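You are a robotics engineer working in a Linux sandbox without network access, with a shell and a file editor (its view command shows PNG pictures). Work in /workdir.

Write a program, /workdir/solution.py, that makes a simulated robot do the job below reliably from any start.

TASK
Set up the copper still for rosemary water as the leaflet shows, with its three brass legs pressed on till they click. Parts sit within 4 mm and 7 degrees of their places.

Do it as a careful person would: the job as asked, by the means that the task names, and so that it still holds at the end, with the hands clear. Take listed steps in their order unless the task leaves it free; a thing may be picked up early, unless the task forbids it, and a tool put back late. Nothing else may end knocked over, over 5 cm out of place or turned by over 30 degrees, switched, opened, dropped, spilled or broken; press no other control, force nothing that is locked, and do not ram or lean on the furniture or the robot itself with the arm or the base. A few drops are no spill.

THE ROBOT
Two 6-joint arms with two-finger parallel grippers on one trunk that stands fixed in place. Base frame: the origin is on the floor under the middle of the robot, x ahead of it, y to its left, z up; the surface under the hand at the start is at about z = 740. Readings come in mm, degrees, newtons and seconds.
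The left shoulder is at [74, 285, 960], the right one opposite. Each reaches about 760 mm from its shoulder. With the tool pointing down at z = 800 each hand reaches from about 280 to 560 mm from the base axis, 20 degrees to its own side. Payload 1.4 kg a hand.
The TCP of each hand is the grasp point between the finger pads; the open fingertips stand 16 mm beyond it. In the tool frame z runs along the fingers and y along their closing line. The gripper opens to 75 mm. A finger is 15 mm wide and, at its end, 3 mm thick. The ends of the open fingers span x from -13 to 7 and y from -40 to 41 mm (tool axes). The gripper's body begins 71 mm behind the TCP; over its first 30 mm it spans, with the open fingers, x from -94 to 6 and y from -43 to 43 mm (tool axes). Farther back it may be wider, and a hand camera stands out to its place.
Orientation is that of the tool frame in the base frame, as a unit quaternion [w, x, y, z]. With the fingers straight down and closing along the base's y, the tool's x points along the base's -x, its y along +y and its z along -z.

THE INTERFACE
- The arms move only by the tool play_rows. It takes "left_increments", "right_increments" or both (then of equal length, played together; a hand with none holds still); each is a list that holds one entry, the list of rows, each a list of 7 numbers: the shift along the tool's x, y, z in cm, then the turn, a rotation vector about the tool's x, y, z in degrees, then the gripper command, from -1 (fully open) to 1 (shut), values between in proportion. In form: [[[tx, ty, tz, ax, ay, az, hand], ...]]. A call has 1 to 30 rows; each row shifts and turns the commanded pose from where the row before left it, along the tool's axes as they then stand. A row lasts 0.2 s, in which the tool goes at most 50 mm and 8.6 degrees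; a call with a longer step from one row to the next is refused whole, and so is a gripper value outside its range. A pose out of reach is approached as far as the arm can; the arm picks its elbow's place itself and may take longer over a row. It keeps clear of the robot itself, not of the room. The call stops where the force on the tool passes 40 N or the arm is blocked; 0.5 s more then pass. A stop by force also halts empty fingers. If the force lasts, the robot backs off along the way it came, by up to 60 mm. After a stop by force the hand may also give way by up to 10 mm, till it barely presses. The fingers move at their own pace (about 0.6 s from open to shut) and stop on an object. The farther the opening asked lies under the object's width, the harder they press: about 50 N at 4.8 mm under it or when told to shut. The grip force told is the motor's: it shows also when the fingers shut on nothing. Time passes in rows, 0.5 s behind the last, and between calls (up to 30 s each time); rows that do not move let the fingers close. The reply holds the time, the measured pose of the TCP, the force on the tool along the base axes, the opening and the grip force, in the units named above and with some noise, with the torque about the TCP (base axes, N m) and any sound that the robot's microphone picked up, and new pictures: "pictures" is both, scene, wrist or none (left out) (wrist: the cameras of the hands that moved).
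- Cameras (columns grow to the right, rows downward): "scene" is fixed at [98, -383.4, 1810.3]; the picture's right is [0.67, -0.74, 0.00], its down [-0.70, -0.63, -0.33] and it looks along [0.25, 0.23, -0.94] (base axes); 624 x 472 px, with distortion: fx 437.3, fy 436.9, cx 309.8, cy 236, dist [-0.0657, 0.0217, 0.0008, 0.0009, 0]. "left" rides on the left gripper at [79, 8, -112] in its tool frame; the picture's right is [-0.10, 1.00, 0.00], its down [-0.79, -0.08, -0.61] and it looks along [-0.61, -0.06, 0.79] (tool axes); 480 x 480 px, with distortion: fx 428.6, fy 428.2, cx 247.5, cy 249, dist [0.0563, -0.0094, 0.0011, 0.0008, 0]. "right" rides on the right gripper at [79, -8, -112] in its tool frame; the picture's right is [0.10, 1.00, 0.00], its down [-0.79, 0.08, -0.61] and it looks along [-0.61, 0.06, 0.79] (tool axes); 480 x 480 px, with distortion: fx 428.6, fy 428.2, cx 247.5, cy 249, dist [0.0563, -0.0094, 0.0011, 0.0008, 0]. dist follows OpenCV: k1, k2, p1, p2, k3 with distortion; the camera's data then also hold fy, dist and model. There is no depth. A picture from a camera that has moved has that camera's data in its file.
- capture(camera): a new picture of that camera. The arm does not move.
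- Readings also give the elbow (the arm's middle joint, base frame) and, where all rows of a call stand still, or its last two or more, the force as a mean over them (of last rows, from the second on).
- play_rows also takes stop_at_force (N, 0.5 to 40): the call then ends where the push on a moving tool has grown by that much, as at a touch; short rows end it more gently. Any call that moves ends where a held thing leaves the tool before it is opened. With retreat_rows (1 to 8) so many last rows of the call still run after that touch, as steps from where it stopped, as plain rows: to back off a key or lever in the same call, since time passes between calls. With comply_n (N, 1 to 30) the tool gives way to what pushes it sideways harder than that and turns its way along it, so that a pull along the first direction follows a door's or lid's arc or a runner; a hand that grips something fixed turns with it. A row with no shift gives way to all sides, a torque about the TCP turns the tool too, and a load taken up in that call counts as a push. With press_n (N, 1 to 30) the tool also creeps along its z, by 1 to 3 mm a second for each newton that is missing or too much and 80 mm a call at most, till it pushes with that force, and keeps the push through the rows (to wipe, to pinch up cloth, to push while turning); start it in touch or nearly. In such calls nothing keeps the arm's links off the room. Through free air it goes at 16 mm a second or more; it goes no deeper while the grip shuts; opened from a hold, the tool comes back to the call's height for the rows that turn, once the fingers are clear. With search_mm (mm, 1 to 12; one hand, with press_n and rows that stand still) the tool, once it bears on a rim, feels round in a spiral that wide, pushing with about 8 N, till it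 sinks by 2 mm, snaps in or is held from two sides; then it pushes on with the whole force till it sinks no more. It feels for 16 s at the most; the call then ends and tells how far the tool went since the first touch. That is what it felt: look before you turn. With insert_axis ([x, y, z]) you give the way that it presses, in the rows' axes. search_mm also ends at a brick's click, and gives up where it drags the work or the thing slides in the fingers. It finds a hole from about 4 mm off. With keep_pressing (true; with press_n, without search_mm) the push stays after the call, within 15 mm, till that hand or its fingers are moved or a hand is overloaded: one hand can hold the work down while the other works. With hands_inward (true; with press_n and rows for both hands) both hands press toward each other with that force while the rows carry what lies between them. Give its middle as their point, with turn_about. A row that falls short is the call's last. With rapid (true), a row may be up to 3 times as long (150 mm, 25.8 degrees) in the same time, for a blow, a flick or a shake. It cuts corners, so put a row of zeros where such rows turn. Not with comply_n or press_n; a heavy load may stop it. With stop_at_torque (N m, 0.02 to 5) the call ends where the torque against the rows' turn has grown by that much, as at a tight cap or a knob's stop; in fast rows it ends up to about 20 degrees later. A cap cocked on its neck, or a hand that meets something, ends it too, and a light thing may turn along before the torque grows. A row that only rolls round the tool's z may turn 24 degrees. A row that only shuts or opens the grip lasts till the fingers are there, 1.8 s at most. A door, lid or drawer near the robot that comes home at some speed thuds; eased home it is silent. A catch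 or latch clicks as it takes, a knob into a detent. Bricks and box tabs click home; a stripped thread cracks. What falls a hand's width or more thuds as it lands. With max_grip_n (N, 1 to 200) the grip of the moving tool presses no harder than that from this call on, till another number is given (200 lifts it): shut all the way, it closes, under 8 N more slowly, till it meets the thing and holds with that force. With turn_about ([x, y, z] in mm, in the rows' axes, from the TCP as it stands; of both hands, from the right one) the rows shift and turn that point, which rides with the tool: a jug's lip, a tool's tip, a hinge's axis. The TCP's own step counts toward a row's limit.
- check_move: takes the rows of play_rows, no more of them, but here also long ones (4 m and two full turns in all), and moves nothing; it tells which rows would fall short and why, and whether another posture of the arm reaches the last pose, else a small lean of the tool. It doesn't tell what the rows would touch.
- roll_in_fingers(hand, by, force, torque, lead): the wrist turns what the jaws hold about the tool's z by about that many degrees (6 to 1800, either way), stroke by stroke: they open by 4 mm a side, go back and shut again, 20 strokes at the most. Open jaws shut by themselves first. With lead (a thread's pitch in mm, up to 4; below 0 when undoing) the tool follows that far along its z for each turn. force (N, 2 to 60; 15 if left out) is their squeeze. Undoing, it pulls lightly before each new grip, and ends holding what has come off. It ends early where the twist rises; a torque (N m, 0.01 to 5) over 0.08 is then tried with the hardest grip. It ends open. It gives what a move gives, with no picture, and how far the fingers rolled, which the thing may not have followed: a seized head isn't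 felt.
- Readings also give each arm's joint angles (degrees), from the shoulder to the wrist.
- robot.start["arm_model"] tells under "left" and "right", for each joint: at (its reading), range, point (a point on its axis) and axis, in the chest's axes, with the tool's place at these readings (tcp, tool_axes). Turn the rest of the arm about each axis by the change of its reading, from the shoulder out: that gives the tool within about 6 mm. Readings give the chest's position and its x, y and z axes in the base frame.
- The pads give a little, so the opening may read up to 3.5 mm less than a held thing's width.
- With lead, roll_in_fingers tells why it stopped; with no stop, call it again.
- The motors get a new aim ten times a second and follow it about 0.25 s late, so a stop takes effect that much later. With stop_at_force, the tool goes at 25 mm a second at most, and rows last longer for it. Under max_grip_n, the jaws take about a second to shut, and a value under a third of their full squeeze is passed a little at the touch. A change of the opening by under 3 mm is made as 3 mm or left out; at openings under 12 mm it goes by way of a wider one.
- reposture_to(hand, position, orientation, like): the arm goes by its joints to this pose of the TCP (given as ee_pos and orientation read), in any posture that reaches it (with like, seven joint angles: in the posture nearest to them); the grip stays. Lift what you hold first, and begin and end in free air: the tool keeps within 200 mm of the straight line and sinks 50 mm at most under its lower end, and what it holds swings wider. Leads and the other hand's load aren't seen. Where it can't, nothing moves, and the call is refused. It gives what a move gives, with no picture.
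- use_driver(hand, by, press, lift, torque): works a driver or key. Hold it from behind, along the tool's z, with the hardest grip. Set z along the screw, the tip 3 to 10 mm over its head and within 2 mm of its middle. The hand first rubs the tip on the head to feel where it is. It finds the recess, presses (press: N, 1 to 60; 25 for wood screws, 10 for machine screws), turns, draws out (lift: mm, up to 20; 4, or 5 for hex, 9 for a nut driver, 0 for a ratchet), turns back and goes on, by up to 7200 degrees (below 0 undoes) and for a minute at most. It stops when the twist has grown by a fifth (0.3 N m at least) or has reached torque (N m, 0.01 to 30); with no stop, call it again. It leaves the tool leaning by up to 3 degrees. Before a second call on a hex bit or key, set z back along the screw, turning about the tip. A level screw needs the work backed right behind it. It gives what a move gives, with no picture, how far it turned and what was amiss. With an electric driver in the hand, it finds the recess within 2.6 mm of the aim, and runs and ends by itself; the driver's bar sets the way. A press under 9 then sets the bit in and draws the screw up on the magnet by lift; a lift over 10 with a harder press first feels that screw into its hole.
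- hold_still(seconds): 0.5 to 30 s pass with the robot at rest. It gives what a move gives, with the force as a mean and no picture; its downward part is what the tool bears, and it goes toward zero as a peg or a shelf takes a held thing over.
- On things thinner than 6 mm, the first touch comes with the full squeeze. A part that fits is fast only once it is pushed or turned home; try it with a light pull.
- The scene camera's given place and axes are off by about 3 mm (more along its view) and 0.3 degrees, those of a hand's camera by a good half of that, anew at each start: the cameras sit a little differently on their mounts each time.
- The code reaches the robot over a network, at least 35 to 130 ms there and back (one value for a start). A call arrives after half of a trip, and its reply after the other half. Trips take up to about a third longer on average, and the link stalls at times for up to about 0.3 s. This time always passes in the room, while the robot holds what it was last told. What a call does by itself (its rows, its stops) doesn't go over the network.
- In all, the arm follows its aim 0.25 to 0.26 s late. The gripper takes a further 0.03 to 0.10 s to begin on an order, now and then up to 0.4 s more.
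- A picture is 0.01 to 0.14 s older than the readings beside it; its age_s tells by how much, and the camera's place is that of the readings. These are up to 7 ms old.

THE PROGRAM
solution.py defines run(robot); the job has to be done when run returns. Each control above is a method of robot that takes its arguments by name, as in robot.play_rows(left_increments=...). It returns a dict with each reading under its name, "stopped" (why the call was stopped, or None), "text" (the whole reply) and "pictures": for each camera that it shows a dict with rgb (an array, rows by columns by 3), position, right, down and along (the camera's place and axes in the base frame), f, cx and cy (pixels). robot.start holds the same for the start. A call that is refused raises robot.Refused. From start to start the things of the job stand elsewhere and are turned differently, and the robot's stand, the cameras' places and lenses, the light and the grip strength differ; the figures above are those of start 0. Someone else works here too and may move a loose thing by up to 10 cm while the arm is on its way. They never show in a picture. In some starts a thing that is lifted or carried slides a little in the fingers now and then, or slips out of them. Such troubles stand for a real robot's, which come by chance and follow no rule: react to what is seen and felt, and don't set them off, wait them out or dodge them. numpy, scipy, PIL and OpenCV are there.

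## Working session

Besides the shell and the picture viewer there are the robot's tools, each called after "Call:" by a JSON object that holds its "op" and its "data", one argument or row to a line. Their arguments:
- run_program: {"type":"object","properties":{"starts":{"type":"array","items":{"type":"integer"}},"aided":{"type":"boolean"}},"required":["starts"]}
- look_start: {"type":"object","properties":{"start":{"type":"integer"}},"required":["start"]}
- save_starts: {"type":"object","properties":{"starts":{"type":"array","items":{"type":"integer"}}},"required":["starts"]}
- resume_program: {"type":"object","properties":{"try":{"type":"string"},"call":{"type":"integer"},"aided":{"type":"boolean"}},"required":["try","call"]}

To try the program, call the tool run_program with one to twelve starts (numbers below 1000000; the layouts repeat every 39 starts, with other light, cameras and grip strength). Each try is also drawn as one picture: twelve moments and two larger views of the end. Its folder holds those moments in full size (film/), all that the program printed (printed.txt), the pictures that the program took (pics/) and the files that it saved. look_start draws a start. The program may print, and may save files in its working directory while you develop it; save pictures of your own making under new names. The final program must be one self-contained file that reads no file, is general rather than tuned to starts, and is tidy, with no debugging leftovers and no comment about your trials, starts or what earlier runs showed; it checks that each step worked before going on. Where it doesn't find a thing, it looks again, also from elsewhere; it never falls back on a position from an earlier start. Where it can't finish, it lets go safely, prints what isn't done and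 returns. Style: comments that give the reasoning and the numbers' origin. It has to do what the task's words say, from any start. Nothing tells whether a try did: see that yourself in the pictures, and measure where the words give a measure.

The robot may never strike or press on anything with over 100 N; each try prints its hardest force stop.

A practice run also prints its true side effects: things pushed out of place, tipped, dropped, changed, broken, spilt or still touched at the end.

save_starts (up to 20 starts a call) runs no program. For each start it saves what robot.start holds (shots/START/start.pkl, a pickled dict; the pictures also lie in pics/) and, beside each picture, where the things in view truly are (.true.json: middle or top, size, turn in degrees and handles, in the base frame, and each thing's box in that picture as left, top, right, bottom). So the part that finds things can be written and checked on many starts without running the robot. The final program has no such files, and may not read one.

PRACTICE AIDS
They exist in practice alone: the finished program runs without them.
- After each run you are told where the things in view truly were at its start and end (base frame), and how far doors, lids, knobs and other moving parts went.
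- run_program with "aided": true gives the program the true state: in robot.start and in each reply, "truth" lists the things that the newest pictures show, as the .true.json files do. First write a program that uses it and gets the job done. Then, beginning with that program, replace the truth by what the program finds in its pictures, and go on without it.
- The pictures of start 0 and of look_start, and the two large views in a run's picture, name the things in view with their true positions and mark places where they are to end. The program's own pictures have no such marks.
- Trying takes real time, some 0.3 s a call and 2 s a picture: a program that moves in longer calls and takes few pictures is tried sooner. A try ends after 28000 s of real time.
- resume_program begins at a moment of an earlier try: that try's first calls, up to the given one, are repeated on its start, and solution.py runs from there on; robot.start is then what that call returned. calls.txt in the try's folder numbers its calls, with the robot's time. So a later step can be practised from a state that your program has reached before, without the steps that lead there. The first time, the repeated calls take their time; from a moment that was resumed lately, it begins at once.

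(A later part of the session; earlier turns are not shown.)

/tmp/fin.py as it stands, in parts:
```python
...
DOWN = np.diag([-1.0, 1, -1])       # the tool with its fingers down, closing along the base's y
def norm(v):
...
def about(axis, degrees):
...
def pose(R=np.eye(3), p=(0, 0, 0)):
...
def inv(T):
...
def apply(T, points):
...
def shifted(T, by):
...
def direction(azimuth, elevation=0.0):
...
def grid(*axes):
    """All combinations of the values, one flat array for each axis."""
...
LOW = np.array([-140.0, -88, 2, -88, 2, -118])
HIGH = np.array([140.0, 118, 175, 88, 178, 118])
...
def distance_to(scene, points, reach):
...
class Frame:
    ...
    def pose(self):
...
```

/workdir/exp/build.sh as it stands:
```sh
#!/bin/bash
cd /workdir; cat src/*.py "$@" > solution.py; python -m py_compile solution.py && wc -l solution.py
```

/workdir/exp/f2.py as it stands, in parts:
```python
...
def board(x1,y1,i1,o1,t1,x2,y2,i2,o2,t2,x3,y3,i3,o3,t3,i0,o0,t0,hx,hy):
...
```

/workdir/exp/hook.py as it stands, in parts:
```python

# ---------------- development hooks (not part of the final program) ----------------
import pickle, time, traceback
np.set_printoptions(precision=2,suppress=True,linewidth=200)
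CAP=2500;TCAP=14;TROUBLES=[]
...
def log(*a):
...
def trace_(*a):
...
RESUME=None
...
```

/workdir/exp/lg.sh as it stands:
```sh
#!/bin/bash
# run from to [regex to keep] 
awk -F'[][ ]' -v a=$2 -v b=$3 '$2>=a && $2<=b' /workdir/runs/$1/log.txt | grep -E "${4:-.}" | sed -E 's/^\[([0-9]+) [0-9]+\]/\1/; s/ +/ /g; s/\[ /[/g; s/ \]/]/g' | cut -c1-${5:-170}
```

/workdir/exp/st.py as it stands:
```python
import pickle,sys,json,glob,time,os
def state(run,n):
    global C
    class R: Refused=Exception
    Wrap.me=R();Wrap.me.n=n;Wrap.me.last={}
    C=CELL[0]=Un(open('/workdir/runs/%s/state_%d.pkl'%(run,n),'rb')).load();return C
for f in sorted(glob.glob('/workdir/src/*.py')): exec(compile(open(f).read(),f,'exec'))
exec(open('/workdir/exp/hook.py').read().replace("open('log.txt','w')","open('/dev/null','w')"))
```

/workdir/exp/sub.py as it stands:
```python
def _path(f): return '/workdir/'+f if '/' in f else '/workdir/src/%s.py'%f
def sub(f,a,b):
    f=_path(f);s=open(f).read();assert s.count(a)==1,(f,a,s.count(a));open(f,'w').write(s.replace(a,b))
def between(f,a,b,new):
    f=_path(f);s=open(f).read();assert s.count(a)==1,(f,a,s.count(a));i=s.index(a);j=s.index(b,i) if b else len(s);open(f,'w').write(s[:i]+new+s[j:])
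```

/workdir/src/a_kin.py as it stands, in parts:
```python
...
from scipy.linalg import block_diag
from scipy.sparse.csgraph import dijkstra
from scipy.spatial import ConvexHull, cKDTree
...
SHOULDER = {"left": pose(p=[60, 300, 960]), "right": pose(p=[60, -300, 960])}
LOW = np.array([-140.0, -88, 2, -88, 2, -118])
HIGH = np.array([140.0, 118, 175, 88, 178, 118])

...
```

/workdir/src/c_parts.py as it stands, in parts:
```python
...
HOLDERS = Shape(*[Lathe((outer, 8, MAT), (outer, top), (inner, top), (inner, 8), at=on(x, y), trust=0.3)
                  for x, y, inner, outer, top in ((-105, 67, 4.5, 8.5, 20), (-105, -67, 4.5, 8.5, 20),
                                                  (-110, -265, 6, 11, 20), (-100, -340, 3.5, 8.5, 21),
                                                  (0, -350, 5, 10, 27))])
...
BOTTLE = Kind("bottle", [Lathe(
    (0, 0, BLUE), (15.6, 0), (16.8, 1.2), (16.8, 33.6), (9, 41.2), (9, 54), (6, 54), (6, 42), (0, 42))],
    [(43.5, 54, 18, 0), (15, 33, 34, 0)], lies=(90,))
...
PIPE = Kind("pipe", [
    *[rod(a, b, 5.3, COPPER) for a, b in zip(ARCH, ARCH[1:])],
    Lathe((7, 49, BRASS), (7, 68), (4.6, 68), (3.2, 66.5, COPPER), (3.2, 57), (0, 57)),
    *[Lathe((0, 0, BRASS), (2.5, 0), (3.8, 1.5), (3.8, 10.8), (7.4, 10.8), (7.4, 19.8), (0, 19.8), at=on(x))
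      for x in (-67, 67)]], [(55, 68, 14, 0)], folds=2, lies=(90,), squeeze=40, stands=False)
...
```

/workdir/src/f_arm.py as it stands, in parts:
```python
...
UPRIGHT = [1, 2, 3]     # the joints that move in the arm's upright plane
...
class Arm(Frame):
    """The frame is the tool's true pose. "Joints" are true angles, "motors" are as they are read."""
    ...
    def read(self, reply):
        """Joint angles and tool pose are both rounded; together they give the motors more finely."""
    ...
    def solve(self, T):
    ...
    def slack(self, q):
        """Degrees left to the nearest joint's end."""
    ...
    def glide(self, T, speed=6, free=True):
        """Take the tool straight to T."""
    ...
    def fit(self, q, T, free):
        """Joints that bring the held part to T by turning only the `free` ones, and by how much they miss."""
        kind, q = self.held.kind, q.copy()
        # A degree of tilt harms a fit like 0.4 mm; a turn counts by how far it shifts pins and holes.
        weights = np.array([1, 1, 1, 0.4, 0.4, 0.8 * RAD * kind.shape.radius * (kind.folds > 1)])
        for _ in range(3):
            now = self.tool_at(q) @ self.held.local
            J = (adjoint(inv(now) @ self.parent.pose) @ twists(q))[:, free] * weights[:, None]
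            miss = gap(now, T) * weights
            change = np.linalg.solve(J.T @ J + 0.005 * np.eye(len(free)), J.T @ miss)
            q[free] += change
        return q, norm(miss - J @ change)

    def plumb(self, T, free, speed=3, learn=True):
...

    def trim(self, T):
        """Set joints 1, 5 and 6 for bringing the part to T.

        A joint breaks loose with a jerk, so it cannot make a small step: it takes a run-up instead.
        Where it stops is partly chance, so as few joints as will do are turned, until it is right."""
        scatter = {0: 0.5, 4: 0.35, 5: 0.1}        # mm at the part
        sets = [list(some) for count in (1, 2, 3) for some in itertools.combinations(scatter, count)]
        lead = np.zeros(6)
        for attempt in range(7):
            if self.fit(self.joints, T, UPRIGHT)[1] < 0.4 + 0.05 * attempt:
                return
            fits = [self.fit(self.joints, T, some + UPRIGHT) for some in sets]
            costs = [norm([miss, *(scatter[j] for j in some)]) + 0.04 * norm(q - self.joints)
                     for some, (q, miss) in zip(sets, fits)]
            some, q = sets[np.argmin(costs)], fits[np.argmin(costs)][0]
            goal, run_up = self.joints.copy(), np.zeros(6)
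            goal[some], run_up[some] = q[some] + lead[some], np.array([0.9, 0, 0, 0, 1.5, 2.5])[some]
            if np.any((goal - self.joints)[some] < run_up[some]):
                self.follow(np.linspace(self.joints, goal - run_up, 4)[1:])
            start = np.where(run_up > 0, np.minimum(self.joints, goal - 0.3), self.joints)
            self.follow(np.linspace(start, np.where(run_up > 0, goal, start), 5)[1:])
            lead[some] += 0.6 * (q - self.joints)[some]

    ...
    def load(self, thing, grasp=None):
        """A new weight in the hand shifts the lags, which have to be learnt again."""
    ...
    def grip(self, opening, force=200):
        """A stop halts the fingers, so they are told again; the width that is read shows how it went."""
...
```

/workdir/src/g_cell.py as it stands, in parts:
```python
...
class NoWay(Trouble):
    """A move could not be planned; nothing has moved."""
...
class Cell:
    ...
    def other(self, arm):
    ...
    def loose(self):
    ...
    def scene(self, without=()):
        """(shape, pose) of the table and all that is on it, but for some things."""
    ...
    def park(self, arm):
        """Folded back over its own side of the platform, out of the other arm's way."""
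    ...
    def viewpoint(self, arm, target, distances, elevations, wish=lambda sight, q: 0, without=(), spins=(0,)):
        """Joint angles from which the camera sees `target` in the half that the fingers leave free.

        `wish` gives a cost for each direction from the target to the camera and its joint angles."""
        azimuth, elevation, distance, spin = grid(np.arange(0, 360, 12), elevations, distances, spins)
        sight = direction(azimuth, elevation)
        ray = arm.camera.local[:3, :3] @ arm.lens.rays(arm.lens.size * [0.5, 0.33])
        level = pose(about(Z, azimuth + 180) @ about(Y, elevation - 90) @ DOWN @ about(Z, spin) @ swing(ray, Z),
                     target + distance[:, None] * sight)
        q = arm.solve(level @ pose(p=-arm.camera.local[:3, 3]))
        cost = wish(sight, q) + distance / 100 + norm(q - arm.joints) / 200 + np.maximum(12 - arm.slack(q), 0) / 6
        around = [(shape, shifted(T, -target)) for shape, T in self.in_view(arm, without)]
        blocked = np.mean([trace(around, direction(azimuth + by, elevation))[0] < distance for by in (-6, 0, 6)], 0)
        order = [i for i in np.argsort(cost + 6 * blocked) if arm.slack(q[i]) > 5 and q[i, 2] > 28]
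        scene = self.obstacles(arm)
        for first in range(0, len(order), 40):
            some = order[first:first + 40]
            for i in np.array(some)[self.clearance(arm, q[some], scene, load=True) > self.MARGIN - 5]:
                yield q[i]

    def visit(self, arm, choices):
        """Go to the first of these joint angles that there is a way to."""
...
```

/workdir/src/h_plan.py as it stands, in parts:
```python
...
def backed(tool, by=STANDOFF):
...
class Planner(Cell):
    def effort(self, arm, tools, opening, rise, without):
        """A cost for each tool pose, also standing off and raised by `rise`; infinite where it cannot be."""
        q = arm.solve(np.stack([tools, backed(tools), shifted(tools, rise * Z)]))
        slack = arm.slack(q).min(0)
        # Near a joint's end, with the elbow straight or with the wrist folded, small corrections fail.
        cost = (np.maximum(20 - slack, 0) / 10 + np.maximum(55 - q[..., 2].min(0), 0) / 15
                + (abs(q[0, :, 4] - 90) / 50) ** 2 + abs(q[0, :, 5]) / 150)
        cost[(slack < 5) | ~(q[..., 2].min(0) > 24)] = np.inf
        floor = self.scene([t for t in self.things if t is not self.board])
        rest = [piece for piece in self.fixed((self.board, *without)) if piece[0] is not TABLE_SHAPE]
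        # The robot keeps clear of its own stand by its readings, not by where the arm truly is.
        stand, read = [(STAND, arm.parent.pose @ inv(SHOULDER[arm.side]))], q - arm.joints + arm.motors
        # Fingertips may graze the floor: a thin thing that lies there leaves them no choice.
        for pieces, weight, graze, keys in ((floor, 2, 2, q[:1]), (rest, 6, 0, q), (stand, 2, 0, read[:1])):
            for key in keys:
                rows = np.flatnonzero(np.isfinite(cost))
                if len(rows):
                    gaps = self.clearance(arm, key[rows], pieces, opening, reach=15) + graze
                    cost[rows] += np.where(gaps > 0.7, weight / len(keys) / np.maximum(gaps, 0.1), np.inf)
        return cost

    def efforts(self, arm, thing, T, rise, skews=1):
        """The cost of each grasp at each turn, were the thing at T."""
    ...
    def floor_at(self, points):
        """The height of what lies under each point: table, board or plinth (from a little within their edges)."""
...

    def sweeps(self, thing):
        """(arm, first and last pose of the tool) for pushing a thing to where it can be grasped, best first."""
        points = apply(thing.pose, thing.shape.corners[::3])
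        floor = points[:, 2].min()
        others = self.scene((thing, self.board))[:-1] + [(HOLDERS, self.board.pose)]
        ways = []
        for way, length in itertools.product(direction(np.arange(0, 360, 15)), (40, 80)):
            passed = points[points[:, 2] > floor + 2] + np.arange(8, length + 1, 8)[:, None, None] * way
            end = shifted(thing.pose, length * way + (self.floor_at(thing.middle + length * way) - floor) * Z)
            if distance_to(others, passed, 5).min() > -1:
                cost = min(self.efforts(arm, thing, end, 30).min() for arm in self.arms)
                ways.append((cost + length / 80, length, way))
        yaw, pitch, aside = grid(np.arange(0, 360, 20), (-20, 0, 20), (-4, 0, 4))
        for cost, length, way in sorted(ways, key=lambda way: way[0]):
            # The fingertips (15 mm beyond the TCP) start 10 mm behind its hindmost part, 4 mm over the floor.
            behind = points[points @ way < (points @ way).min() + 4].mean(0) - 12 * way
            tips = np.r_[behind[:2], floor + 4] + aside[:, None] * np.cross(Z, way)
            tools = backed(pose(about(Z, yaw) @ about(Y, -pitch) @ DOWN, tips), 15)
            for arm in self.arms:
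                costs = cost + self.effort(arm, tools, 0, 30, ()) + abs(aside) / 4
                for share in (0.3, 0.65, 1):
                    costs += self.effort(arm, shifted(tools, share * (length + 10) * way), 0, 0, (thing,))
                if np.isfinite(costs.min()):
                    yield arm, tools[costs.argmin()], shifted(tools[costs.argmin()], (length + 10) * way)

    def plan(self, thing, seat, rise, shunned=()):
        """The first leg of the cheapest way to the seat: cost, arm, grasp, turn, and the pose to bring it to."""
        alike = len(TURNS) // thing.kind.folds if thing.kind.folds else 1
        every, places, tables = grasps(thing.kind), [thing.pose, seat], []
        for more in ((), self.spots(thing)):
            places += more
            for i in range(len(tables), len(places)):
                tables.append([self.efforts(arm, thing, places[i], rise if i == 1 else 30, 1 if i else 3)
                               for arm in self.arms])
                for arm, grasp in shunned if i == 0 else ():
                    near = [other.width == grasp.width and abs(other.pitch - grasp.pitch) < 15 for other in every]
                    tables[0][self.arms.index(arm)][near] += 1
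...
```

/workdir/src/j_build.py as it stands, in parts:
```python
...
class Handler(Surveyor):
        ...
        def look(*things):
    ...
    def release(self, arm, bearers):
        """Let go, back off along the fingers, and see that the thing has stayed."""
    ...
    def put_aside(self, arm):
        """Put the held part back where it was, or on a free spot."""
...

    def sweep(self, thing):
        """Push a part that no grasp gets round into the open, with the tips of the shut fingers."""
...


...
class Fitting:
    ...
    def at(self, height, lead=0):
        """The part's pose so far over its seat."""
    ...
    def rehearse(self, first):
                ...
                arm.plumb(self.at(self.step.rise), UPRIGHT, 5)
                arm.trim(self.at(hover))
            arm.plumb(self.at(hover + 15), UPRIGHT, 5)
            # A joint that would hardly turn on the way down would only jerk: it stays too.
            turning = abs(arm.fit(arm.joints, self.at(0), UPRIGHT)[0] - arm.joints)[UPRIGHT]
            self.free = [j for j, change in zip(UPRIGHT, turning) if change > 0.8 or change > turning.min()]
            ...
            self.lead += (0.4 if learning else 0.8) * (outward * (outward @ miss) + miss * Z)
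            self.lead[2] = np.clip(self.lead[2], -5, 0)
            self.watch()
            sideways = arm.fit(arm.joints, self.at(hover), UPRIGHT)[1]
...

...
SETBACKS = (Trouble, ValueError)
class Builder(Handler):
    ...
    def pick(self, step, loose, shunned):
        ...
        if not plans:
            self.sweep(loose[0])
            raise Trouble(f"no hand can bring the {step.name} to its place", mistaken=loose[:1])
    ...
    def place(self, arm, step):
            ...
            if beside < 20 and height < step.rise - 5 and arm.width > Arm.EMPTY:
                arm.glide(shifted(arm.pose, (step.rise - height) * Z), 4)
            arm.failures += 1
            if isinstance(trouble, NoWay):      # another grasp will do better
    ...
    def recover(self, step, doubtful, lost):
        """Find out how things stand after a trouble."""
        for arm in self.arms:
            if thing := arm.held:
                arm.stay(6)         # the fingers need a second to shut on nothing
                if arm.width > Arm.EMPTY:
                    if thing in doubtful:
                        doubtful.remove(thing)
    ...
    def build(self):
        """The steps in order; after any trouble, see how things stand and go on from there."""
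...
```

View /workdir/v/o.png

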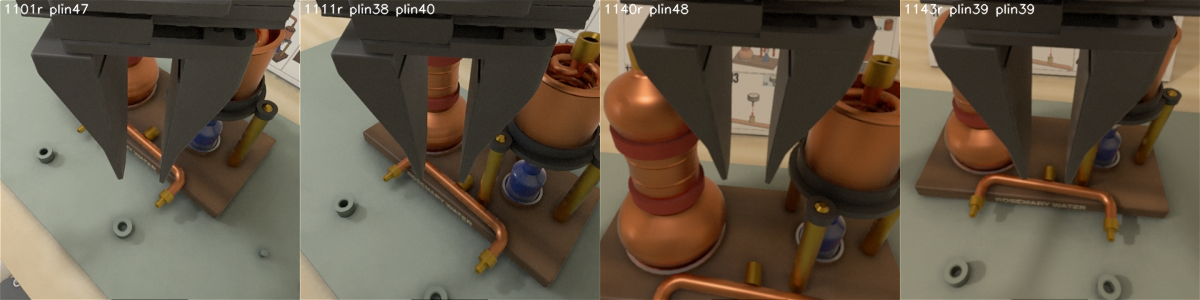

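```bash
cd /workdir; cat > /tmp/e.py <<'EOF'
exec(open('/workdir/exp/sub.py').read())
between('h_plan','    def sweeps(self, thing):','    def plan(self','''    def pinches(self, thing):
        """(opening, tool poses) for nipping a thing with the fingertips, wherever two sides of it are about parallel."""
        yaw = self.random.uniform(0, 360, 4000)
        centres = apply(thing.pose, self.random.uniform(thing.shape.low, thing.shape.high, (len(yaw), 3)))
        lines = centres[:, None] + np.arange(-36, 37)[:, None] * direction(yaw + 90)[:, None]
        gaps, rows = distance_to([(thing.shape, thing.pose)], lines, 5), np.arange(len(yaw))
        first, last = np.argmax(gaps < 0.5, 1), 72 - np.argmax(gaps[:, ::-1] < 0.5, 1)
        # Where a side is square to the line, a point 5 mm farther along that lies 5 mm off the side.
        square = np.minimum(gaps[rows, np.maximum(first - 5, 0)], gaps[rows, np.minimum(last + 5, 72)]) > 4
        chosen = np.flatnonzero(square & (first > 4) & (last < 68) & (last - first > 5))[:200]
        rows, pitch = grid(chosen, np.arange(-45, 46, 15))
        middles = (lines[rows, first[rows]] + lines[rows, last[rows]]) / 2
        tools = backed(pose(about(Z, yaw[rows]) @ about(Y, pitch) @ DOWN, middles), 10)
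        openings = np.minimum((last - first)[rows] // 8 * 8 + 16, Arm.OPEN)
        return [(opening, tools[openings == opening]) for opening in set(openings)]

    def shifts(self, thing):
        """(arm, opening, first and last pose of the tool) for getting a thing to where it can be grasped."""
        def feasible(choices):
            for arm, (opening, tools) in itertools.product(self.arms, choices):
                costs = self.effort(arm, tools, opening, 0, ()) + norm(tools[:, :3, 3] - thing.middle) / 50
                yield arm, opening, tools[np.isfinite(costs)], costs[np.isfinite(costs)]

        points = apply(thing.pose, thing.shape.corners[::3])
        floor = points[:, 2].min()
        others = self.scene((thing, self.board))[:-1] + [(HOLDERS, self.board.pose)]
        ways = []
        for way, length in itertools.product(direction(np.arange(0, 360, 15)), (40, 80)):
            passed = points[points[:, 2] > floor + 2] + np.arange(8, length + 1, 8)[:, None, None] * way
            climb = self.floor_at(thing.middle + length * way) - floor
            if distance_to(others, passed, 5).min() > -1:
                end = shifted(thing.pose, length * way + climb * Z)
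                cost = min(self.efforts(arm, thing, end, 30).min() for arm in self.arms)
                ways += [(cost + length / 80, length, way, max(climb, 0))] * bool(np.isfinite(cost))
        pinches = list(feasible(self.pinches(thing)))
        yaw, pitch = grid(np.arange(0, 360, 20), (-20, 0, 20))
        for pinched, (_, length, way, climb) in itertools.product((True, False), sorted(ways, key=lambda way: way[0])):
            # For a push the fingertips (15 mm beyond the TCP) start 10 mm behind the thing, 4 mm over the floor.
            behind = points[points @ way < (points @ way).min() + 4].mean(0) - 12 * way
            pushes = backed(pose(about(Z, yaw) @ about(Y, pitch) @ DOWN, np.r_[behind[:2], floor + 4]), 15)
            move, found = length * way + ((climb + 3) * Z if pinched else 10 * way), []
            for arm, opening, tools, costs in pinches if pinched else feasible([(0, pushes)]):
                for share in (0.3, 0.65, 1) * bool(len(tools)):
                    costs = costs + self.effort(arm, shifted(tools, share * move), opening, 0, (thing,)) / 3
                found += [(cost, arm, opening, tool) for cost, tool in zip(costs, tools) if np.isfinite(cost)]
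            if found:
                _, arm, opening, tool = min(found, key=lambda choice: choice[0])
                yield arm, opening, tool, shifted(tool, move)

''')
between('j_build','    def sweep(self, thing):','\n\n# ------','''    def shift(self, thing):
        """Get a part that no grasp gets round into the open: dragged in a pinch, or pushed by the shut fingers."""
        for arm, opening, start, end in itertools.islice(self.shifts(thing), 6):
            trace_("shift", arm.side, opening, start[:3, 3], start[:3, 2], start[:3, 1], end[:3, 3])
            self.park(self.other(arm))
            arm.grip(opening, 15)
            start, end = inv(thing.pose) @ start, inv(thing.pose) @ end
            if self.visit(arm, [arm.solve(backed(thing.pose @ start))]):
                self.look(arm, thing)
                try:
                    arm.glide(thing.pose @ start, 4)
                    arm.grip(0, 15)
                    arm.glide(thing.pose @ end, 3, False)
                finally:
                    arm.grip(opening, 15)
                    arm.glide(backed(arm.pose))
                return
''')
sub('j_build','self.sweep(loose[0])','self.shift(loose[0])')
EOF
python /tmp/e.py; cat > /tmp/t.py <<'EOF'
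exec(open('/workdir/exp/st.py').read())
for rr,n,kind in (('032_start208',1111,PIPE),('032_start208',1138,PIPE),('032_start211',1143,PIPE),('031_start200',327,BOTTLE),('031_start200',356,BOTTLE),('031_start200',408,BOTTLE)):
    C=state(rr,n);t=[t for t in C.loose() if t.kind is kind][0];t0=time.time()
    print(rr,n,t.middle,t.pose[:3,2],[(o,len(x)) for o,x in C.pinches(t)])
    for arm,o,a,b in itertools.islice(C.shifts(t),2): print('  ',arm.side,o,a[:3,3],'z',a[:3,2],'y',a[:3,1],(b-a)[:3,3],arm.solve(a).round())
    print('  %.1f s'%(time.time()-t0))
EOF
python /tmp/t.py
```

```text
032_start208 1111 [423.44 -54.58 771.12] [ 1.   -0.06  0.07] [(np.int64(24), 1288), (np.int64(16), 42), (np.int64(40), 56), (np.int64(32), 14)]
  1.6 s
032_start208 1138 [422.78 -54.81 771.92] [ 1.   -0.06  0.06] [(np.int64(32), 35), (np.int64(64), 14), (np.int64(40), 84), (np.int64(16), 105), (np.int64(48), 7), (np.int64(24), 1155)]
   left 24 [ 392.7  -119.02  783.78] z [ 0.48 -0.14 -0.87] y [0.27 0.96 0.  ] [-77.27  20.71   3.  ] [-54.  57.  67.  32.  72. -35.]
   left 24 [ 392.7  -119.02  783.78] z [ 0.48 -0.14 -0.87] y [0.27 0.96 0.  ] [-69.28  40.     3.  ] [-54.  57.  67.  32.  72. -35.]
  2.6 s
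032_start211 1143 [429.97 -92.14 773.1 ] [ 1.   -0.07  0.06] [(np.int64(64), 28), (np.int64(32), 14), (np.int64(40), 42), (np.int64(16), 63), (np.int64(48), 7), (np.int64(24), 1246)]
   right 24 [ 400.49 -158.47  784.32] z [ 0.49  0.1  -0.87] y [-0.19  0.98  0.  ] [-80.   0.   3.] [ 24.  23. 129.  -1.  96.  11.]
   right 24 [ 400.49 -158.47  784.32] z [ 0.49  0.1  -0.87] y [-0.19  0.98  0.  ] [-77.27  20.71   3.  ] [ 24.  23. 129.  -1.  96.  11.]
  2.1 s
031_start200 327 [151.82 -50.32 760.17] [-1.    0.05  0.02] [(np.int64(32), 77), (np.int64(64), 14), (np.int64(40), 469), (np.int64(72), 7), (np.int64(48), 644), (np.int64(56), 147), (np.int64(24), 42)]
   right 40 [177.2  -51.42 775.14] z [-0.26  0.01 -0.97] y [0.03 1.   0.  ] [ 77.27 -20.71   8.15] [ 52.  31. 121.  37.  78.  52.]
   left 40 [177.2  -51.42 775.14] z [-0.26  0.01 -0.97] y [0.03 1.   0.  ] [80.    0.    8.15] [-59.  48.  91.  50. 103. -56.]
  5.0 s
031_start200 356 [152.52 -51.49 762.69] [-1.    0.04  0.  ] [(np.int64(32), 70), (np.int64(64), 14), (np.int64(40), 448), (np.int64(72), 7), (np.int64(48), 644), (np.int64(56), 175), (np.int64(24), 42)]
   left 40 [177.26 -52.25 784.33] z [-0.26 -0.03 -0.97] y [-0.13  0.99  0.  ] [ 77.27 -20.71   5.12] [-58.  44.  95.  48. 104. -65.]
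   left 48 [176.07 -53.12 775.93] z [-0.26  0.03 -0.97] y [0.12 0.99 0.  ] [80.    0.    5.12] [-60.  49.  87.  53. 103. -52.]
  4.6 s
031_start200 408 [152.43 -50.8  760.87] [-1.    0.04  0.01] [(np.int64(32), 77), (np.int64(64), 21), (np.int64(40), 434), (np.int64(72), 7), (np.int64(48), 672), (np.int64(56), 147), (np.int64(24), 42)]
   left 40 [177.4  -51.32 782.37] z [-0.26 -0.03 -0.97] y [-0.13  0.99  0.  ] [ 77.27 -20.71   7.19] [-58.  44.  95.  47. 104. -65.]
   left 48 [176.12 -52.27 774.02] z [-0.26  0.03 -0.97] y [0.12 0.99 0.  ] [ 34.64 -20.     3.  ] [-60.  49.  88.  53. 103. -52.]
  4.6 s
```

```bash
cd /workdir; cat > /tmp/e.py <<'EOF'
exec(open('/workdir/exp/sub.py').read())
sub('h_plan','''        ways = []
        for way, length in itertools.product(direction(np.arange(0, 360, 15)), (40, 80)):
            passed = points[points[:, 2] > floor + 2] + np.arange(8, length + 1, 8)[:, None, None] * way
            climb = self.floor_at(thing.middle + length * way) - floor
            if distance_to(others, passed, 5).min() > -1:
''','''        ways, touch = [], distance_to(others, points, 0).min()      # what it rests on may seem to overlap it
        for way, length in itertools.product(direction(np.arange(0, 360, 15)), (40, 80)):
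            passed = points[points[:, 2] > floor + 2] + np.arange(8, length + 1, 8)[:, None, None] * way
            climb = self.floor_at(thing.middle + length * way) - floor
            if distance_to(others, passed, 5).min() > touch - 1:
''')
sub('a_kin','''LOW = np.array([-140.0, -88, 2, -88, 2, -118])
''','''LOW = np.array([-140.0, -88, 19, -88, 2, -118])         # the elbow goes on to 2, but is straight at 14
''')
sub('a_kin','''from scipy.sparse.csgraph''','''from scipy.optimize import lsq_linear
from scipy.sparse.csgraph''')
sub('h_plan','''        cost[(slack < 5) | ~(q[..., 2].min(0) > 24)] = np.inf
''','''        cost[slack < 5] = np.inf
''')
sub('h_plan','''np.maximum(55 - q[..., 2].min(0), 0) / 15''','''np.maximum(55 - q[..., 2].min(0), 0) / 20''')
sub('g_cell','''if arm.slack(q[i]) > 5 and q[i, 2] > 28]''','''if arm.slack(q[i]) > 7]''')
sub('f_arm','''            change = np.linalg.solve(J.T @ J + 0.005 * np.eye(len(free)), J.T @ miss)
''','''            room = (np.array([LOW + 2, HIGH - 2]) - q + self.joints - self.motors)[:, free]
            change = lsq_linear(np.r_[J, 0.07 * np.eye(len(free))], np.r_[miss, np.zeros(len(free))], room, "bvls").x
''')
sub('f_arm','''        """Joints that bring the held part to T by turning only the `free` ones, and by how much they miss."""''',
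'''        """Joints that bring the held part nearest to T by turning only the `free` ones, and by how much they miss."""''')
sub('f_arm','''            costs = [norm([miss, *(scatter[j] for j in some)]) + 0.04 * norm(q - self.joints)
                     for some, (q, miss) in zip(sets, fits)]
''','''            # Long turns bring new errors, and may lead toward a joint's end.
            costs = [norm([miss, *(scatter[j] for j in some)]) + np.polyval([0.005, 0.04, 0], norm(q - self.joints))
                     for some, (q, miss) in zip(sets, fits)]
''')
sub('f_arm','''    def trim(self, T):
        """Set joints 1, 5 and 6 for bringing the part to T.
''','''    def hoist(self, by):
        """Raise the held part, as straight as the joints' ends allow."""
        self.plumb(shifted(self.held.pose, by * Z), list(range(6)), 4, False)

    def trim(self, T):
        """Set joints 1, 5 and 6 for bringing the part to T.
''')
sub('j_build','''                arm.trim(self.at(hover))
''','''                arm.trim(self.at(hover))
                if arm.fit(arm.joints, self.at(hover), UPRIGHT)[1] > 5:     # more than the cooler leaves the coil
                    raise NoWay(f"the {self.step.name} cannot be seated as it is held")
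''')
sub('j_build','''            self.lead[2] = np.clip(self.lead[2], -5, 0)
''','''            self.lead = np.clip(self.lead, -5, [5, 5, 0])
''')
sub('j_build','''                arm.glide(shifted(arm.pose, (step.rise - height) * Z), 4)
''','''                arm.hoist(step.rise - height)
''')
sub('j_build','''    def shift(self, thing):''','''    def let_down(self, arm):
        """Lower the held part onto whatever is under it."""
        thing, drops = arm.held, np.arange(0, 400, 3)
        below = apply(thing.pose, thing.shape.skin) - drops[:, None, None] * Z
        arm.hoist(-drops[np.argmax(distance_to(self.scene((thing,)), below, 3).min(1) < 2)])
        self.release(arm, [])

    def shift(self, thing):''')
sub('j_build','''        for arm in self.arms:
            with contextlib.suppress(*SETBACKS):
                if arm.held:
                    self.put_aside(arm)
''','''        for arm, put in itertools.product(self.arms, (self.put_aside, self.let_down)):
            with contextlib.suppress(*SETBACKS):
                if arm.held:
                    put(arm)
''')
EOF
python /tmp/e.py; python /tmp/t.py | cut -c1-150 | head -4; python exp/calls.py 032_start206 116 122 left; python - <<'EOF'
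import pickle
L=pickle.load(open('/workdir/runs/032_start206/log.pkl','rb'))
print([r['r']['text'][:400] for r in L['replies'] if 'out of reach' in r['r']['text']])
EOF
```

```text
032_start208 1111 [423.44 -54.58 771.12] [ 1.   -0.06  0.07] [(np.int64(24), 1288), (np.int64(16), 42), (np.int64(40), 56), (np.int64(32), 14)]
   right 24 [403.38  15.58 783.43] z [ 0.  0. -1.] y [-0.57 -0.82  0.  ] [-77.27  20.71   3.  ] [ 48.  51.  78.  52.  89. -97.]
   right 24 [406.37  12.2  777.61] z [ 0.47  0.16 -0.87] y [-0.32  0.95  0.  ] [-69.28  40.     3.  ] [ 44.  39. 102.  11. 102.  23.]
  3.6 s
116 play 1 [176.4 400.5 935.9] [-65.4  -7.2 127.2  76.   80.   53.8] [ 1.3 -0.1  0.8]  []
117 play 28 [542.4 414.4 915.9] [-12.3  58.2  31.6  78.4  90.1 -11.4] [-0.4  0.2  0.2]  
118 repo - [541.8 414.3 911.8] [-12.3  57.7  33.6  77.2  90.1 -11.5] [-0.2  0.6  0.5]  
119 play 1 [542.3 413.9 911.4] [-12.2  57.5  34.   76.8  90.2 -11.5] [ 0.6 -0.3  1.1]  []
120 play 28 [153.2 249.5 933. ] [ 33.9 -18.4 132.9  74.1  93.   -1.4] [ 3.3 -1.9  0.8]  
121 repo - [153.1 249.3 933.1] [ 33.9 -18.4 132.8  74.1  93.   -1.3] [-0.3  0.8  0. ]  
122 play 28 [381.7  48.4 922.6] [39.1 30.3 78.4 60.1 93.6  3.5] [-3.   3.1  0. ]  
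['t: 294.7\nleft_ee_pos: [153.2, 249.5, 933.0]\nleft_orientation: [-0.064, 0.304, 0.949, 0.046]\nleft_force: [3.3, -1.9, 0.8]\nleft_moment: [-0.04, 0.04, -0.07]\nleft_gripper_width: 75.0\nleft_finger_force: 0.1\nleft_joint angles: [33.9, -18.4, 0.0, 132.9, 74.1, 93.0, -1.4]\nleft_elbow: [7.0, 335.1, 1210.0]\nleft hand out of reach, approached as far as the arm can: row 28 (row 28: the arm would meet the robo']
```

```bash
cd /workdir; cat > exp/res.sh <<'EOF'
#!/bin/bash
# res.sh RUN N [INJECT] : build with a resume point (RUN '-' for none)
cd /workdir
if [ "$1" = - ]; then R=None; else R="('$1',$2)"; fi
sed -E "s/^RESUME=.*/RESUME=$R/; s/INJECT=[0-9]+$/INJECT=${3:-0}/" exp/hook.py > /tmp/hook.py; exp/build.sh /tmp/hook.py
EOF
chmod +x exp/res.sh; exp/res.sh 032_start208 1111
```

```text
2546 solution.py
```

Call:
{"op": "resume_program", "data": {
  "try": "032_start208",
  "call": 1111,
  "aided": true
}}

```text
start 208: the program crashed; ended at 2238 s after 0 calls; force stops 0; side effects: none; picture: runs/033_start208/film.png
truly, at the start (base frame, mm): still plinth middle [493.0, -40.0, 764.0], turned -90.0 degrees; copper boiler middle [553.0, 182.0, 783.0], turned -90.0 degrees; red seal middle [438.0, 185.0, 753.0], turned -90.0 degrees; copper column middle [617.0, 341.0, 779.0], turned -50.0 degrees; herb basket middle [369.0, 202.0, 780.0], turned -118.0 degrees; red seal middle [409.0, 298.0, 753.0], turned 73.0 degrees; copper dome middle [419.0, 394.0, 771.0], turned 160.0 degrees; blue bottle middle [305.0, 29.0, 775.0], turned -74.0 degrees; drip cone middle [405.0, -385.0, 764.0], turned -1.0 degrees; cooler cradle middle [531.0, -252.0, 756.0], turned -107.0 degrees; copper cooler middle [498.0, -473.0, 770.0], turned 1.0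 degrees; copper coil middle [394.0, -452.0, 787.0], turned -161.0 degrees; arched pipe middle [353.0, -40.0, 785.0], turned -90.0 degrees; dial thermometer middle [501.0, -348.0, 763.0], turned 132.0 degrees; brass leg middle [433.0, -230.0, 798.0], turned -90.0 degrees; brass leg middle [433.0, -276.0, 798.0], turned -90.0 degrees
truly, at the end (base frame, mm): still plinth middle [493.0, -40.0, 764.0], turned -90.0 degrees; copper boiler middle [494.0, 27.0, 803.0], turned -108.0 degrees; red seal middle [494.0, 28.0, 835.0], turned -99.0 degrees; copper column middle [495.0, 27.0, 860.0], turned -83.0 degrees; herb basket middle [496.0, 27.0, 876.0], turned -114.0 degrees; red seal middle [495.0, 27.0, 888.0], turned 44.0 degrees; copper dome middle [495.0, 26.0, 913.0], turned 119.0 degrees; blue bottle middle [494.0, -106.0, 795.0], turned -105.0 degrees; drip cone middle [495.0, -106.0, 827.0], turned 46.0 degrees; cooler cradle middle [493.0, -113.0, 869.0], turned -89.0 degrees; copper cooler middle [493.0, -105.0, 895.0], turned 59.0 degrees; copper coil middle [493.0, -105.0, 898.0], turned -159.0 degrees; arched pipe middle [427.0, -56.0, 773.0], turned -93.0 degrees; brass leg middle [493.0, -152.0, 819.0], turned -89.0 degrees; brass leg middle [533.0, -83.0, 819.0], turned -62.0 degrees; brass leg middle [453.0, -83.0, 819.0], turned -61.0 degrees
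Traceback (most recent call last):
  File "solution.py", line 2537, in run
    RNG[0]=np.random.default_rng(int(np.asarray(robot.start['pictures']['scene']['rgb'],np.int64).sum()))
                                                ~~~~~~~~~~~~~~~~~~~~~~~^^^^^^^^^
KeyError: 'scene'
```

```bash
cd /workdir; exp/res.sh 031_start200 327
```

```text
2546 solution.py
```

Call:
{"op": "resume_program", "data": {
  "try": "031_start200",
  "call": 327,
  "aided": true
}}

```text
start 200: the program crashed; ended at 790 s after 0 calls; force stops 0; side effects: none; picture: runs/034_start200/film.png
truly, at the start (base frame, mm): still plinth middle [460.0, 55.0, 764.0], turned -94.0 degrees; copper boiler middle [453.0, 282.0, 783.0], turned -90.0 degrees; red seal middle [323.0, 295.0, 753.0], turned 35.0 degrees; copper column middle [530.0, 456.0, 775.0], turned -116.0 degrees; herb basket middle [246.0, 292.0, 780.0], turned -90.0 degrees; red seal middle [259.0, 450.0, 753.0], turned -150.0 degrees; copper dome middle [395.0, 478.0, 775.0], turned 71.0 degrees; blue bottle middle [203.0, -52.0, 775.0], turned -142.0 degrees; drip cone middle [330.0, -369.0, 756.0], turned -63.0 degrees; cooler cradle middle [423.0, -182.0, 756.0], turned 167.0 degrees; copper cooler middle [492.0, -323.0, 778.0], turned 89.0 degrees; copper coil middle [316.0, -299.0, 795.0], turned 123.0 degrees; arched pipe middle [253.0, 60.0, 785.0], turned -90.0 degrees; dial thermometer middle [233.0, -302.0, 763.0], turned -2.0 degrees; brass leg middle [333.0, -130.0, 798.0], turned -90.0 degrees; brass leg middle [333.0, -176.0, 798.0], turned -90.0 degrees
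truly, at the end (base frame, mm): still plinth middle [460.0, 55.0, 764.0], turned -94.0 degrees; copper boiler middle [464.0, 122.0, 803.0], turned -119.0 degrees; red seal middle [323.0, 295.0, 753.0], turned 35.0 degrees; copper column middle [530.0, 456.0, 775.0], turned -116.0 degrees; herb basket middle [246.0, 292.0, 780.0], turned -90.0 degrees; red seal middle [259.0, 450.0, 753.0], turned -150.0 degrees; copper dome middle [395.0, 478.0, 775.0], turned 71.0 degrees; blue bottle middle [155.0, -48.0, 757.0], turned -92.0 degrees; cooler cradle middle [423.0, -182.0, 756.0], turned 167.0 degrees; copper cooler middle [492.0, -323.0, 778.0], turned 89.0 degrees; copper coil middle [316.0, -299.0, 795.0], turned 123.0 degrees; arched pipe middle [253.0, 60.0, 785.0], turned -90.0 degrees; dial thermometer middle [233.0, -302.0, 763.0], turned -2.0 degrees; brass leg middle [333.0, -130.0, 798.0], turned -90.0 degrees; still kit board middle [358.0, 60.0, 754.0], turned -90.0 degrees
Traceback (most recent call last):
  File "solution.py", line 2537, in run
    RNG[0]=np.random.default_rng(int(np.asarray(robot.start['pictures']['scene']['rgb'],np.int64).sum()))
                                                ~~~~~~~~~~~~~~~~~~~~~~~^^^^^^^^^
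KeyError: 'scene'
```

```bash
cd /workdir; sed -i "s/RNG\[0\]=np.random.default_rng(int(np.asarray(robot.start\['pictures'\]\['scene'\]\['rgb'\],np.int64).sum()))/RNG[0]=np.random.default_rng(0 if RESUME else int(np.asarray(robot.start['pictures']['scene']['rgb'],np.int64).sum()))/" exp/hook.py; exp/res.sh 032_start208 1111
```

```text
2546 solution.py
```

Call:
{"op": "resume_program", "data": {
  "try": "032_start208",
  "call": 1111,
  "aided": true
}}

```text
start 208: the program ran to its end; ended at 2402 s after 70 calls; force stops 0; side effects: none; picture: runs/035_start208/film.png
truly, at the start (base frame, mm): still plinth middle [493.0, -40.0, 764.0], turned -90.0 degrees; copper boiler middle [553.0, 182.0, 783.0], turned -90.0 degrees; red seal middle [438.0, 185.0, 753.0], turned -90.0 degrees; copper column middle [617.0, 341.0, 779.0], turned -50.0 degrees; herb basket middle [369.0, 202.0, 780.0], turned -118.0 degrees; red seal middle [409.0, 298.0, 753.0], turned 73.0 degrees; copper dome middle [419.0, 394.0, 771.0], turned 160.0 degrees; blue bottle middle [305.0, 29.0, 775.0], turned -74.0 degrees; drip cone middle [405.0, -385.0, 764.0], turned -1.0 degrees; cooler cradle middle [531.0, -252.0, 756.0], turned -107.0 degrees; copper cooler middle [498.0, -473.0, 770.0], turned 1.0 degrees; copper coil middle [394.0, -452.0, 787.0], turned -161.0 degrees; arched pipe middle [353.0, -40.0, 785.0], turned -90.0 degrees; dial thermometer middle [501.0, -348.0, 763.0], turned 132.0 degrees; brass leg middle [433.0, -230.0, 798.0], turned -90.0 degrees; brass leg middle [433.0, -276.0, 798.0], turned -90.0 degrees
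truly, at the end (base frame, mm): still plinth middle [493.0, -40.0, 764.0], turned -90.0 degrees; copper boiler middle [494.0, 27.0, 803.0], turned -108.0 degrees; red seal middle [494.0, 28.0, 835.0], turned -99.0 degrees; copper column middle [495.0, 27.0, 860.0], turned -83.0 degrees; red seal middle [495.0, 27.0, 888.0], turned 44.0 degrees; copper dome middle [495.0, 26.0, 913.0], turned 119.0 degrees; blue bottle middle [494.0, -106.0, 795.0], turned -105.0 degrees; drip cone middle [495.0, -106.0, 827.0], turned 46.0 degrees; cooler cradle middle [493.0, -113.0, 869.0], turned -89.0 degrees; copper cooler middle [493.0, -105.0, 895.0], turned 59.0 degrees; copper coil middle [493.0, -105.0, 898.0], turned -159.0 degrees; arched pipe middle [413.0, -49.0, 768.0], turned -100.0 degrees; dial thermometer middle [550.0, -310.0, 763.0], turned 129.0 degrees; brass leg middle [493.0, -152.0, 819.0], turned -89.0 degrees; brass leg middle [533.0, -83.0, 819.0], turned -62.0 degrees; brass leg middle [453.0, -83.0, 819.0], turned -61.0 degrees
pipe: no hand can bring the pipe to its place
  at 1120
pipe: there is no room for the pipe
  at 1162
pipe: there is no room for the pipe
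  at 1163
pipe: there is no room for the pipe
  at 1164
pipe: there is no room for the pipe
  at 1165
pipe: there is no room for the pipe
  at 1166
pipe: there is no room for the pipe
  at 1167
pipe: there is no room for the pipe
  at 1168
pipe: there is no room for the pipe
  at 1169
pipe: there is no room for the pipe
  at 1170
pipe: there is no room for the pipe
  at 1171
pipe: there is no room for the pipe
  at 1172
undone: ['pipe', 'thermometer']
```

```bash
cd /workdir; exp/res.sh 031_start200 327
```

```text
2546 solution.py
```

Call:
{"op": "resume_program", "data": {
  "try": "031_start200",
  "call": 327,
  "aided": true
}}

```text
start 200: the program ran to its end; ended at 6076 s after 2173 calls; force stops 1, the hardest at 40 N; side effects: none; picture: runs/036_start200/film.png
truly, at the start (base frame, mm): still plinth middle [460.0, 55.0, 764.0], turned -94.0 degrees; copper boiler middle [453.0, 282.0, 783.0], turned -90.0 degrees; red seal middle [323.0, 295.0, 753.0], turned 35.0 degrees; copper column middle [530.0, 456.0, 775.0], turned -116.0 degrees; herb basket middle [246.0, 292.0, 780.0], turned -90.0 degrees; red seal middle [259.0, 450.0, 753.0], turned -150.0 degrees; copper dome middle [395.0, 478.0, 775.0], turned 71.0 degrees; blue bottle middle [203.0, -52.0, 775.0], turned -142.0 degrees; drip cone middle [330.0, -369.0, 756.0], turned -63.0 degrees; cooler cradle middle [423.0, -182.0, 756.0], turned 167.0 degrees; copper cooler middle [492.0, -323.0, 778.0], turned 89.0 degrees; copper coil middle [316.0, -299.0, 795.0], turned 123.0 degrees; arched pipe middle [253.0, 60.0, 785.0], turned -90.0 degrees; dial thermometer middle [233.0, -302.0, 763.0], turned -2.0 degrees; brass leg middle [333.0, -130.0, 798.0],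 turned -90.0 degrees; brass leg middle [333.0, -176.0, 798.0], turned -90.0 degrees
truly, at the end (base frame, mm): still plinth middle [460.0, 55.0, 764.0], turned -94.0 degrees; copper boiler middle [460.0, 405.0, 783.0], turned -91.0 degrees; red seal middle [460.0, 405.0, 815.0], turned 41.0 degrees; copper column middle [545.0, 474.0, 771.0], turned -110.0 degrees; herb basket middle [246.0, 292.0, 780.0], turned -90.0 degrees; red seal middle [259.0, 450.0, 753.0], turned -150.0 degrees; copper dome middle [395.0, 479.0, 775.0], turned 72.0 degrees; blue bottle middle [457.0, -11.0, 795.0], turned -7.0 degrees; drip cone middle [330.0, -369.0, 756.0], turned -63.0 degrees; cooler cradle middle [423.0, -182.0, 756.0], turned 167.0 degrees; copper cooler middle [492.0, -323.0, 778.0], turned 89.0 degrees; copper coil middle [316.0, -299.0, 795.0], turned 123.0 degrees; arched pipe middle [253.0, 60.0, 785.0], turned -90.0 degrees; dial thermometer middle [233.0, -302.0, 763.0], turned -2.0 degrees; brass leg middle [333.0, -130.0, 798.0], turned -90.0 degrees; still kit board middle [358.0, 60.0, 754.0], turned -90.0 degrees
bottle: the left arm stopped: stopped in row 12 (left hand): the held thing left the tool; the commanded pose is now the measured one
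  at 340
bottle: no hand can bring the bottle to its place
  at 351
lower seal: the boiler is not where it was
  at 536
boiler: the left arm stopped: out of reach
  at 554
boiler: the boiler was missing
  at 711
boiler: no hand can bring the boiler to its place
  at 721
boiler: the boiler was missing
  at 1499
boiler: the boiler was missing
  at 1865
boiler: the boiler was missing
  at 2248
FAILED lower seal RuntimeError('dev cap')
```

```bash
cd /workdir; exp/lg.sh 035_start208 1111 1165 'plan|TROUB|hover|down|seen|reach|finds|shift' 170; echo; exp/lg.sh 036_start200 327 730 'plan|TROUB|hover|down|seen|released|finds|shift' 150
```

```text
1111 shift right 24 [400.99 11.52 781.94] [0.48 0.13 -0.87] [-0.27 0.96 0.] [323.72 32.23 784.94]
1120 TROUBLE no hand can bring the pipe to its place
1149 finds pipe 0.57/261 [409. -53. 765.] 62;
1149 plan pipe 20.31 right -70 14 4 False [409.1 -53.08 765.29]
1159 reach [0.33 1.07 0.63]
1162 TROUBLE there is no room for the pipe
1163 TROUBLE there is no room for the pipe
1164 TROUBLE there is no room for the pipe
1165 TROUBLE there is no room for the pipe

327 shift left 40 [175.93 -51.52 781.07] [-0.26 0. -0.97] [0.01 1. 0.] [253.21 -72.23 789.22]
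340 TROUBLE the left arm stopped: stopped in row 12 (left hand): the held thing left the tool; the commanded pose is now the measured one
340 shift right 40 [177.2 -51.42 775.14] [-0.26 0.01 -0.97] [0.03 1. 0.] [254.48 -72.12 783.29]
351 TROUBLE no hand can bring the bottle to its place
379 finds bottle 0.72/192 [239. -70. 765.] 89;
379 plan bottle 16.38 right -100 18 6 True [238.67 -70.45 765.47]
401 plan bottle 7.76 left 70 18 19 False [310. 36.32 764.9]
439 hover bottle [-0.66 -0.13 -2.18] -0.44 1.11 [2.59 13.85 1.68] [1, 3]
450 hover bottle [-0.28 -0.29 2.4] -0.04 0.35 [0.23 7.64 0.86] [1, 3]
452 down -2 [1.36 -0.01 0.23] [1.36 0.23 1.02] [-2.2 1.8 3.]
454 seen [1.6 -0.07 0.3] [1.6 0.3 1.77]
457 released bottle [0.98 -0.11 0.52]
457 plan lower seal 7.05 left 10 8 0 False [320.82 291.55 754.33]
490 hover lower seal [1.06 -0.3 2.23] 1.1 0.75 [0.98 10.06 0.82] [1, 2, 3]
499 hover lower seal [0.83 -0.12 1.79] 0.81 0.76 [0.98 9.18 0.86] [2, 3]
501 down -2 [0.41 -0.98 4.86] [1.07 4.86 1.26] [2.7 -0.2 3.4]
504 down -2 [0.63 -0.58 2.87] [0.85 2.87 2.54] [4.9 -2. 6.3]
506 seen [0.3 -0.82 3.01] [0.87 3.01 2.79]
518 hover lower seal [0.07 -0.17 1.] 0.13 0.71 [0.63 9.39 1.31] [1, 2, 3]
525 hover lower seal [-0.23 0.3 1.27] -0.33 0.39 [0.21 9.49 0.87] [1, 2, 3]
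527 down -2 [0.6 -0.65 7.8] [0.88 7.8 0.8] [1.8 -1. 5.8]
530 down -2 [0.8 -0.62 6.81] [1.01 6.81 0.78] [2.7 -1.9 7.3]
533 down -2 [1.06 -0.72 6.65] [1.29 6.65 0.74] [2.9 -2.5 7.4]
536 TROUBLE the boiler is not where it was
554 TROUBLE the left arm stopped: out of reach
586 finds
711 finds boiler 0.58/142 [500. 412. 781.] 1;
711 TROUBLE the boiler was missing
711 shift left 64 [494.56 409.38 816.25] [0.65 0.27 -0.71] [-0.38 0.93 0.] [455.93 399.03 821.87]
721 TROUBLE no hand can bring the boiler to its place
```

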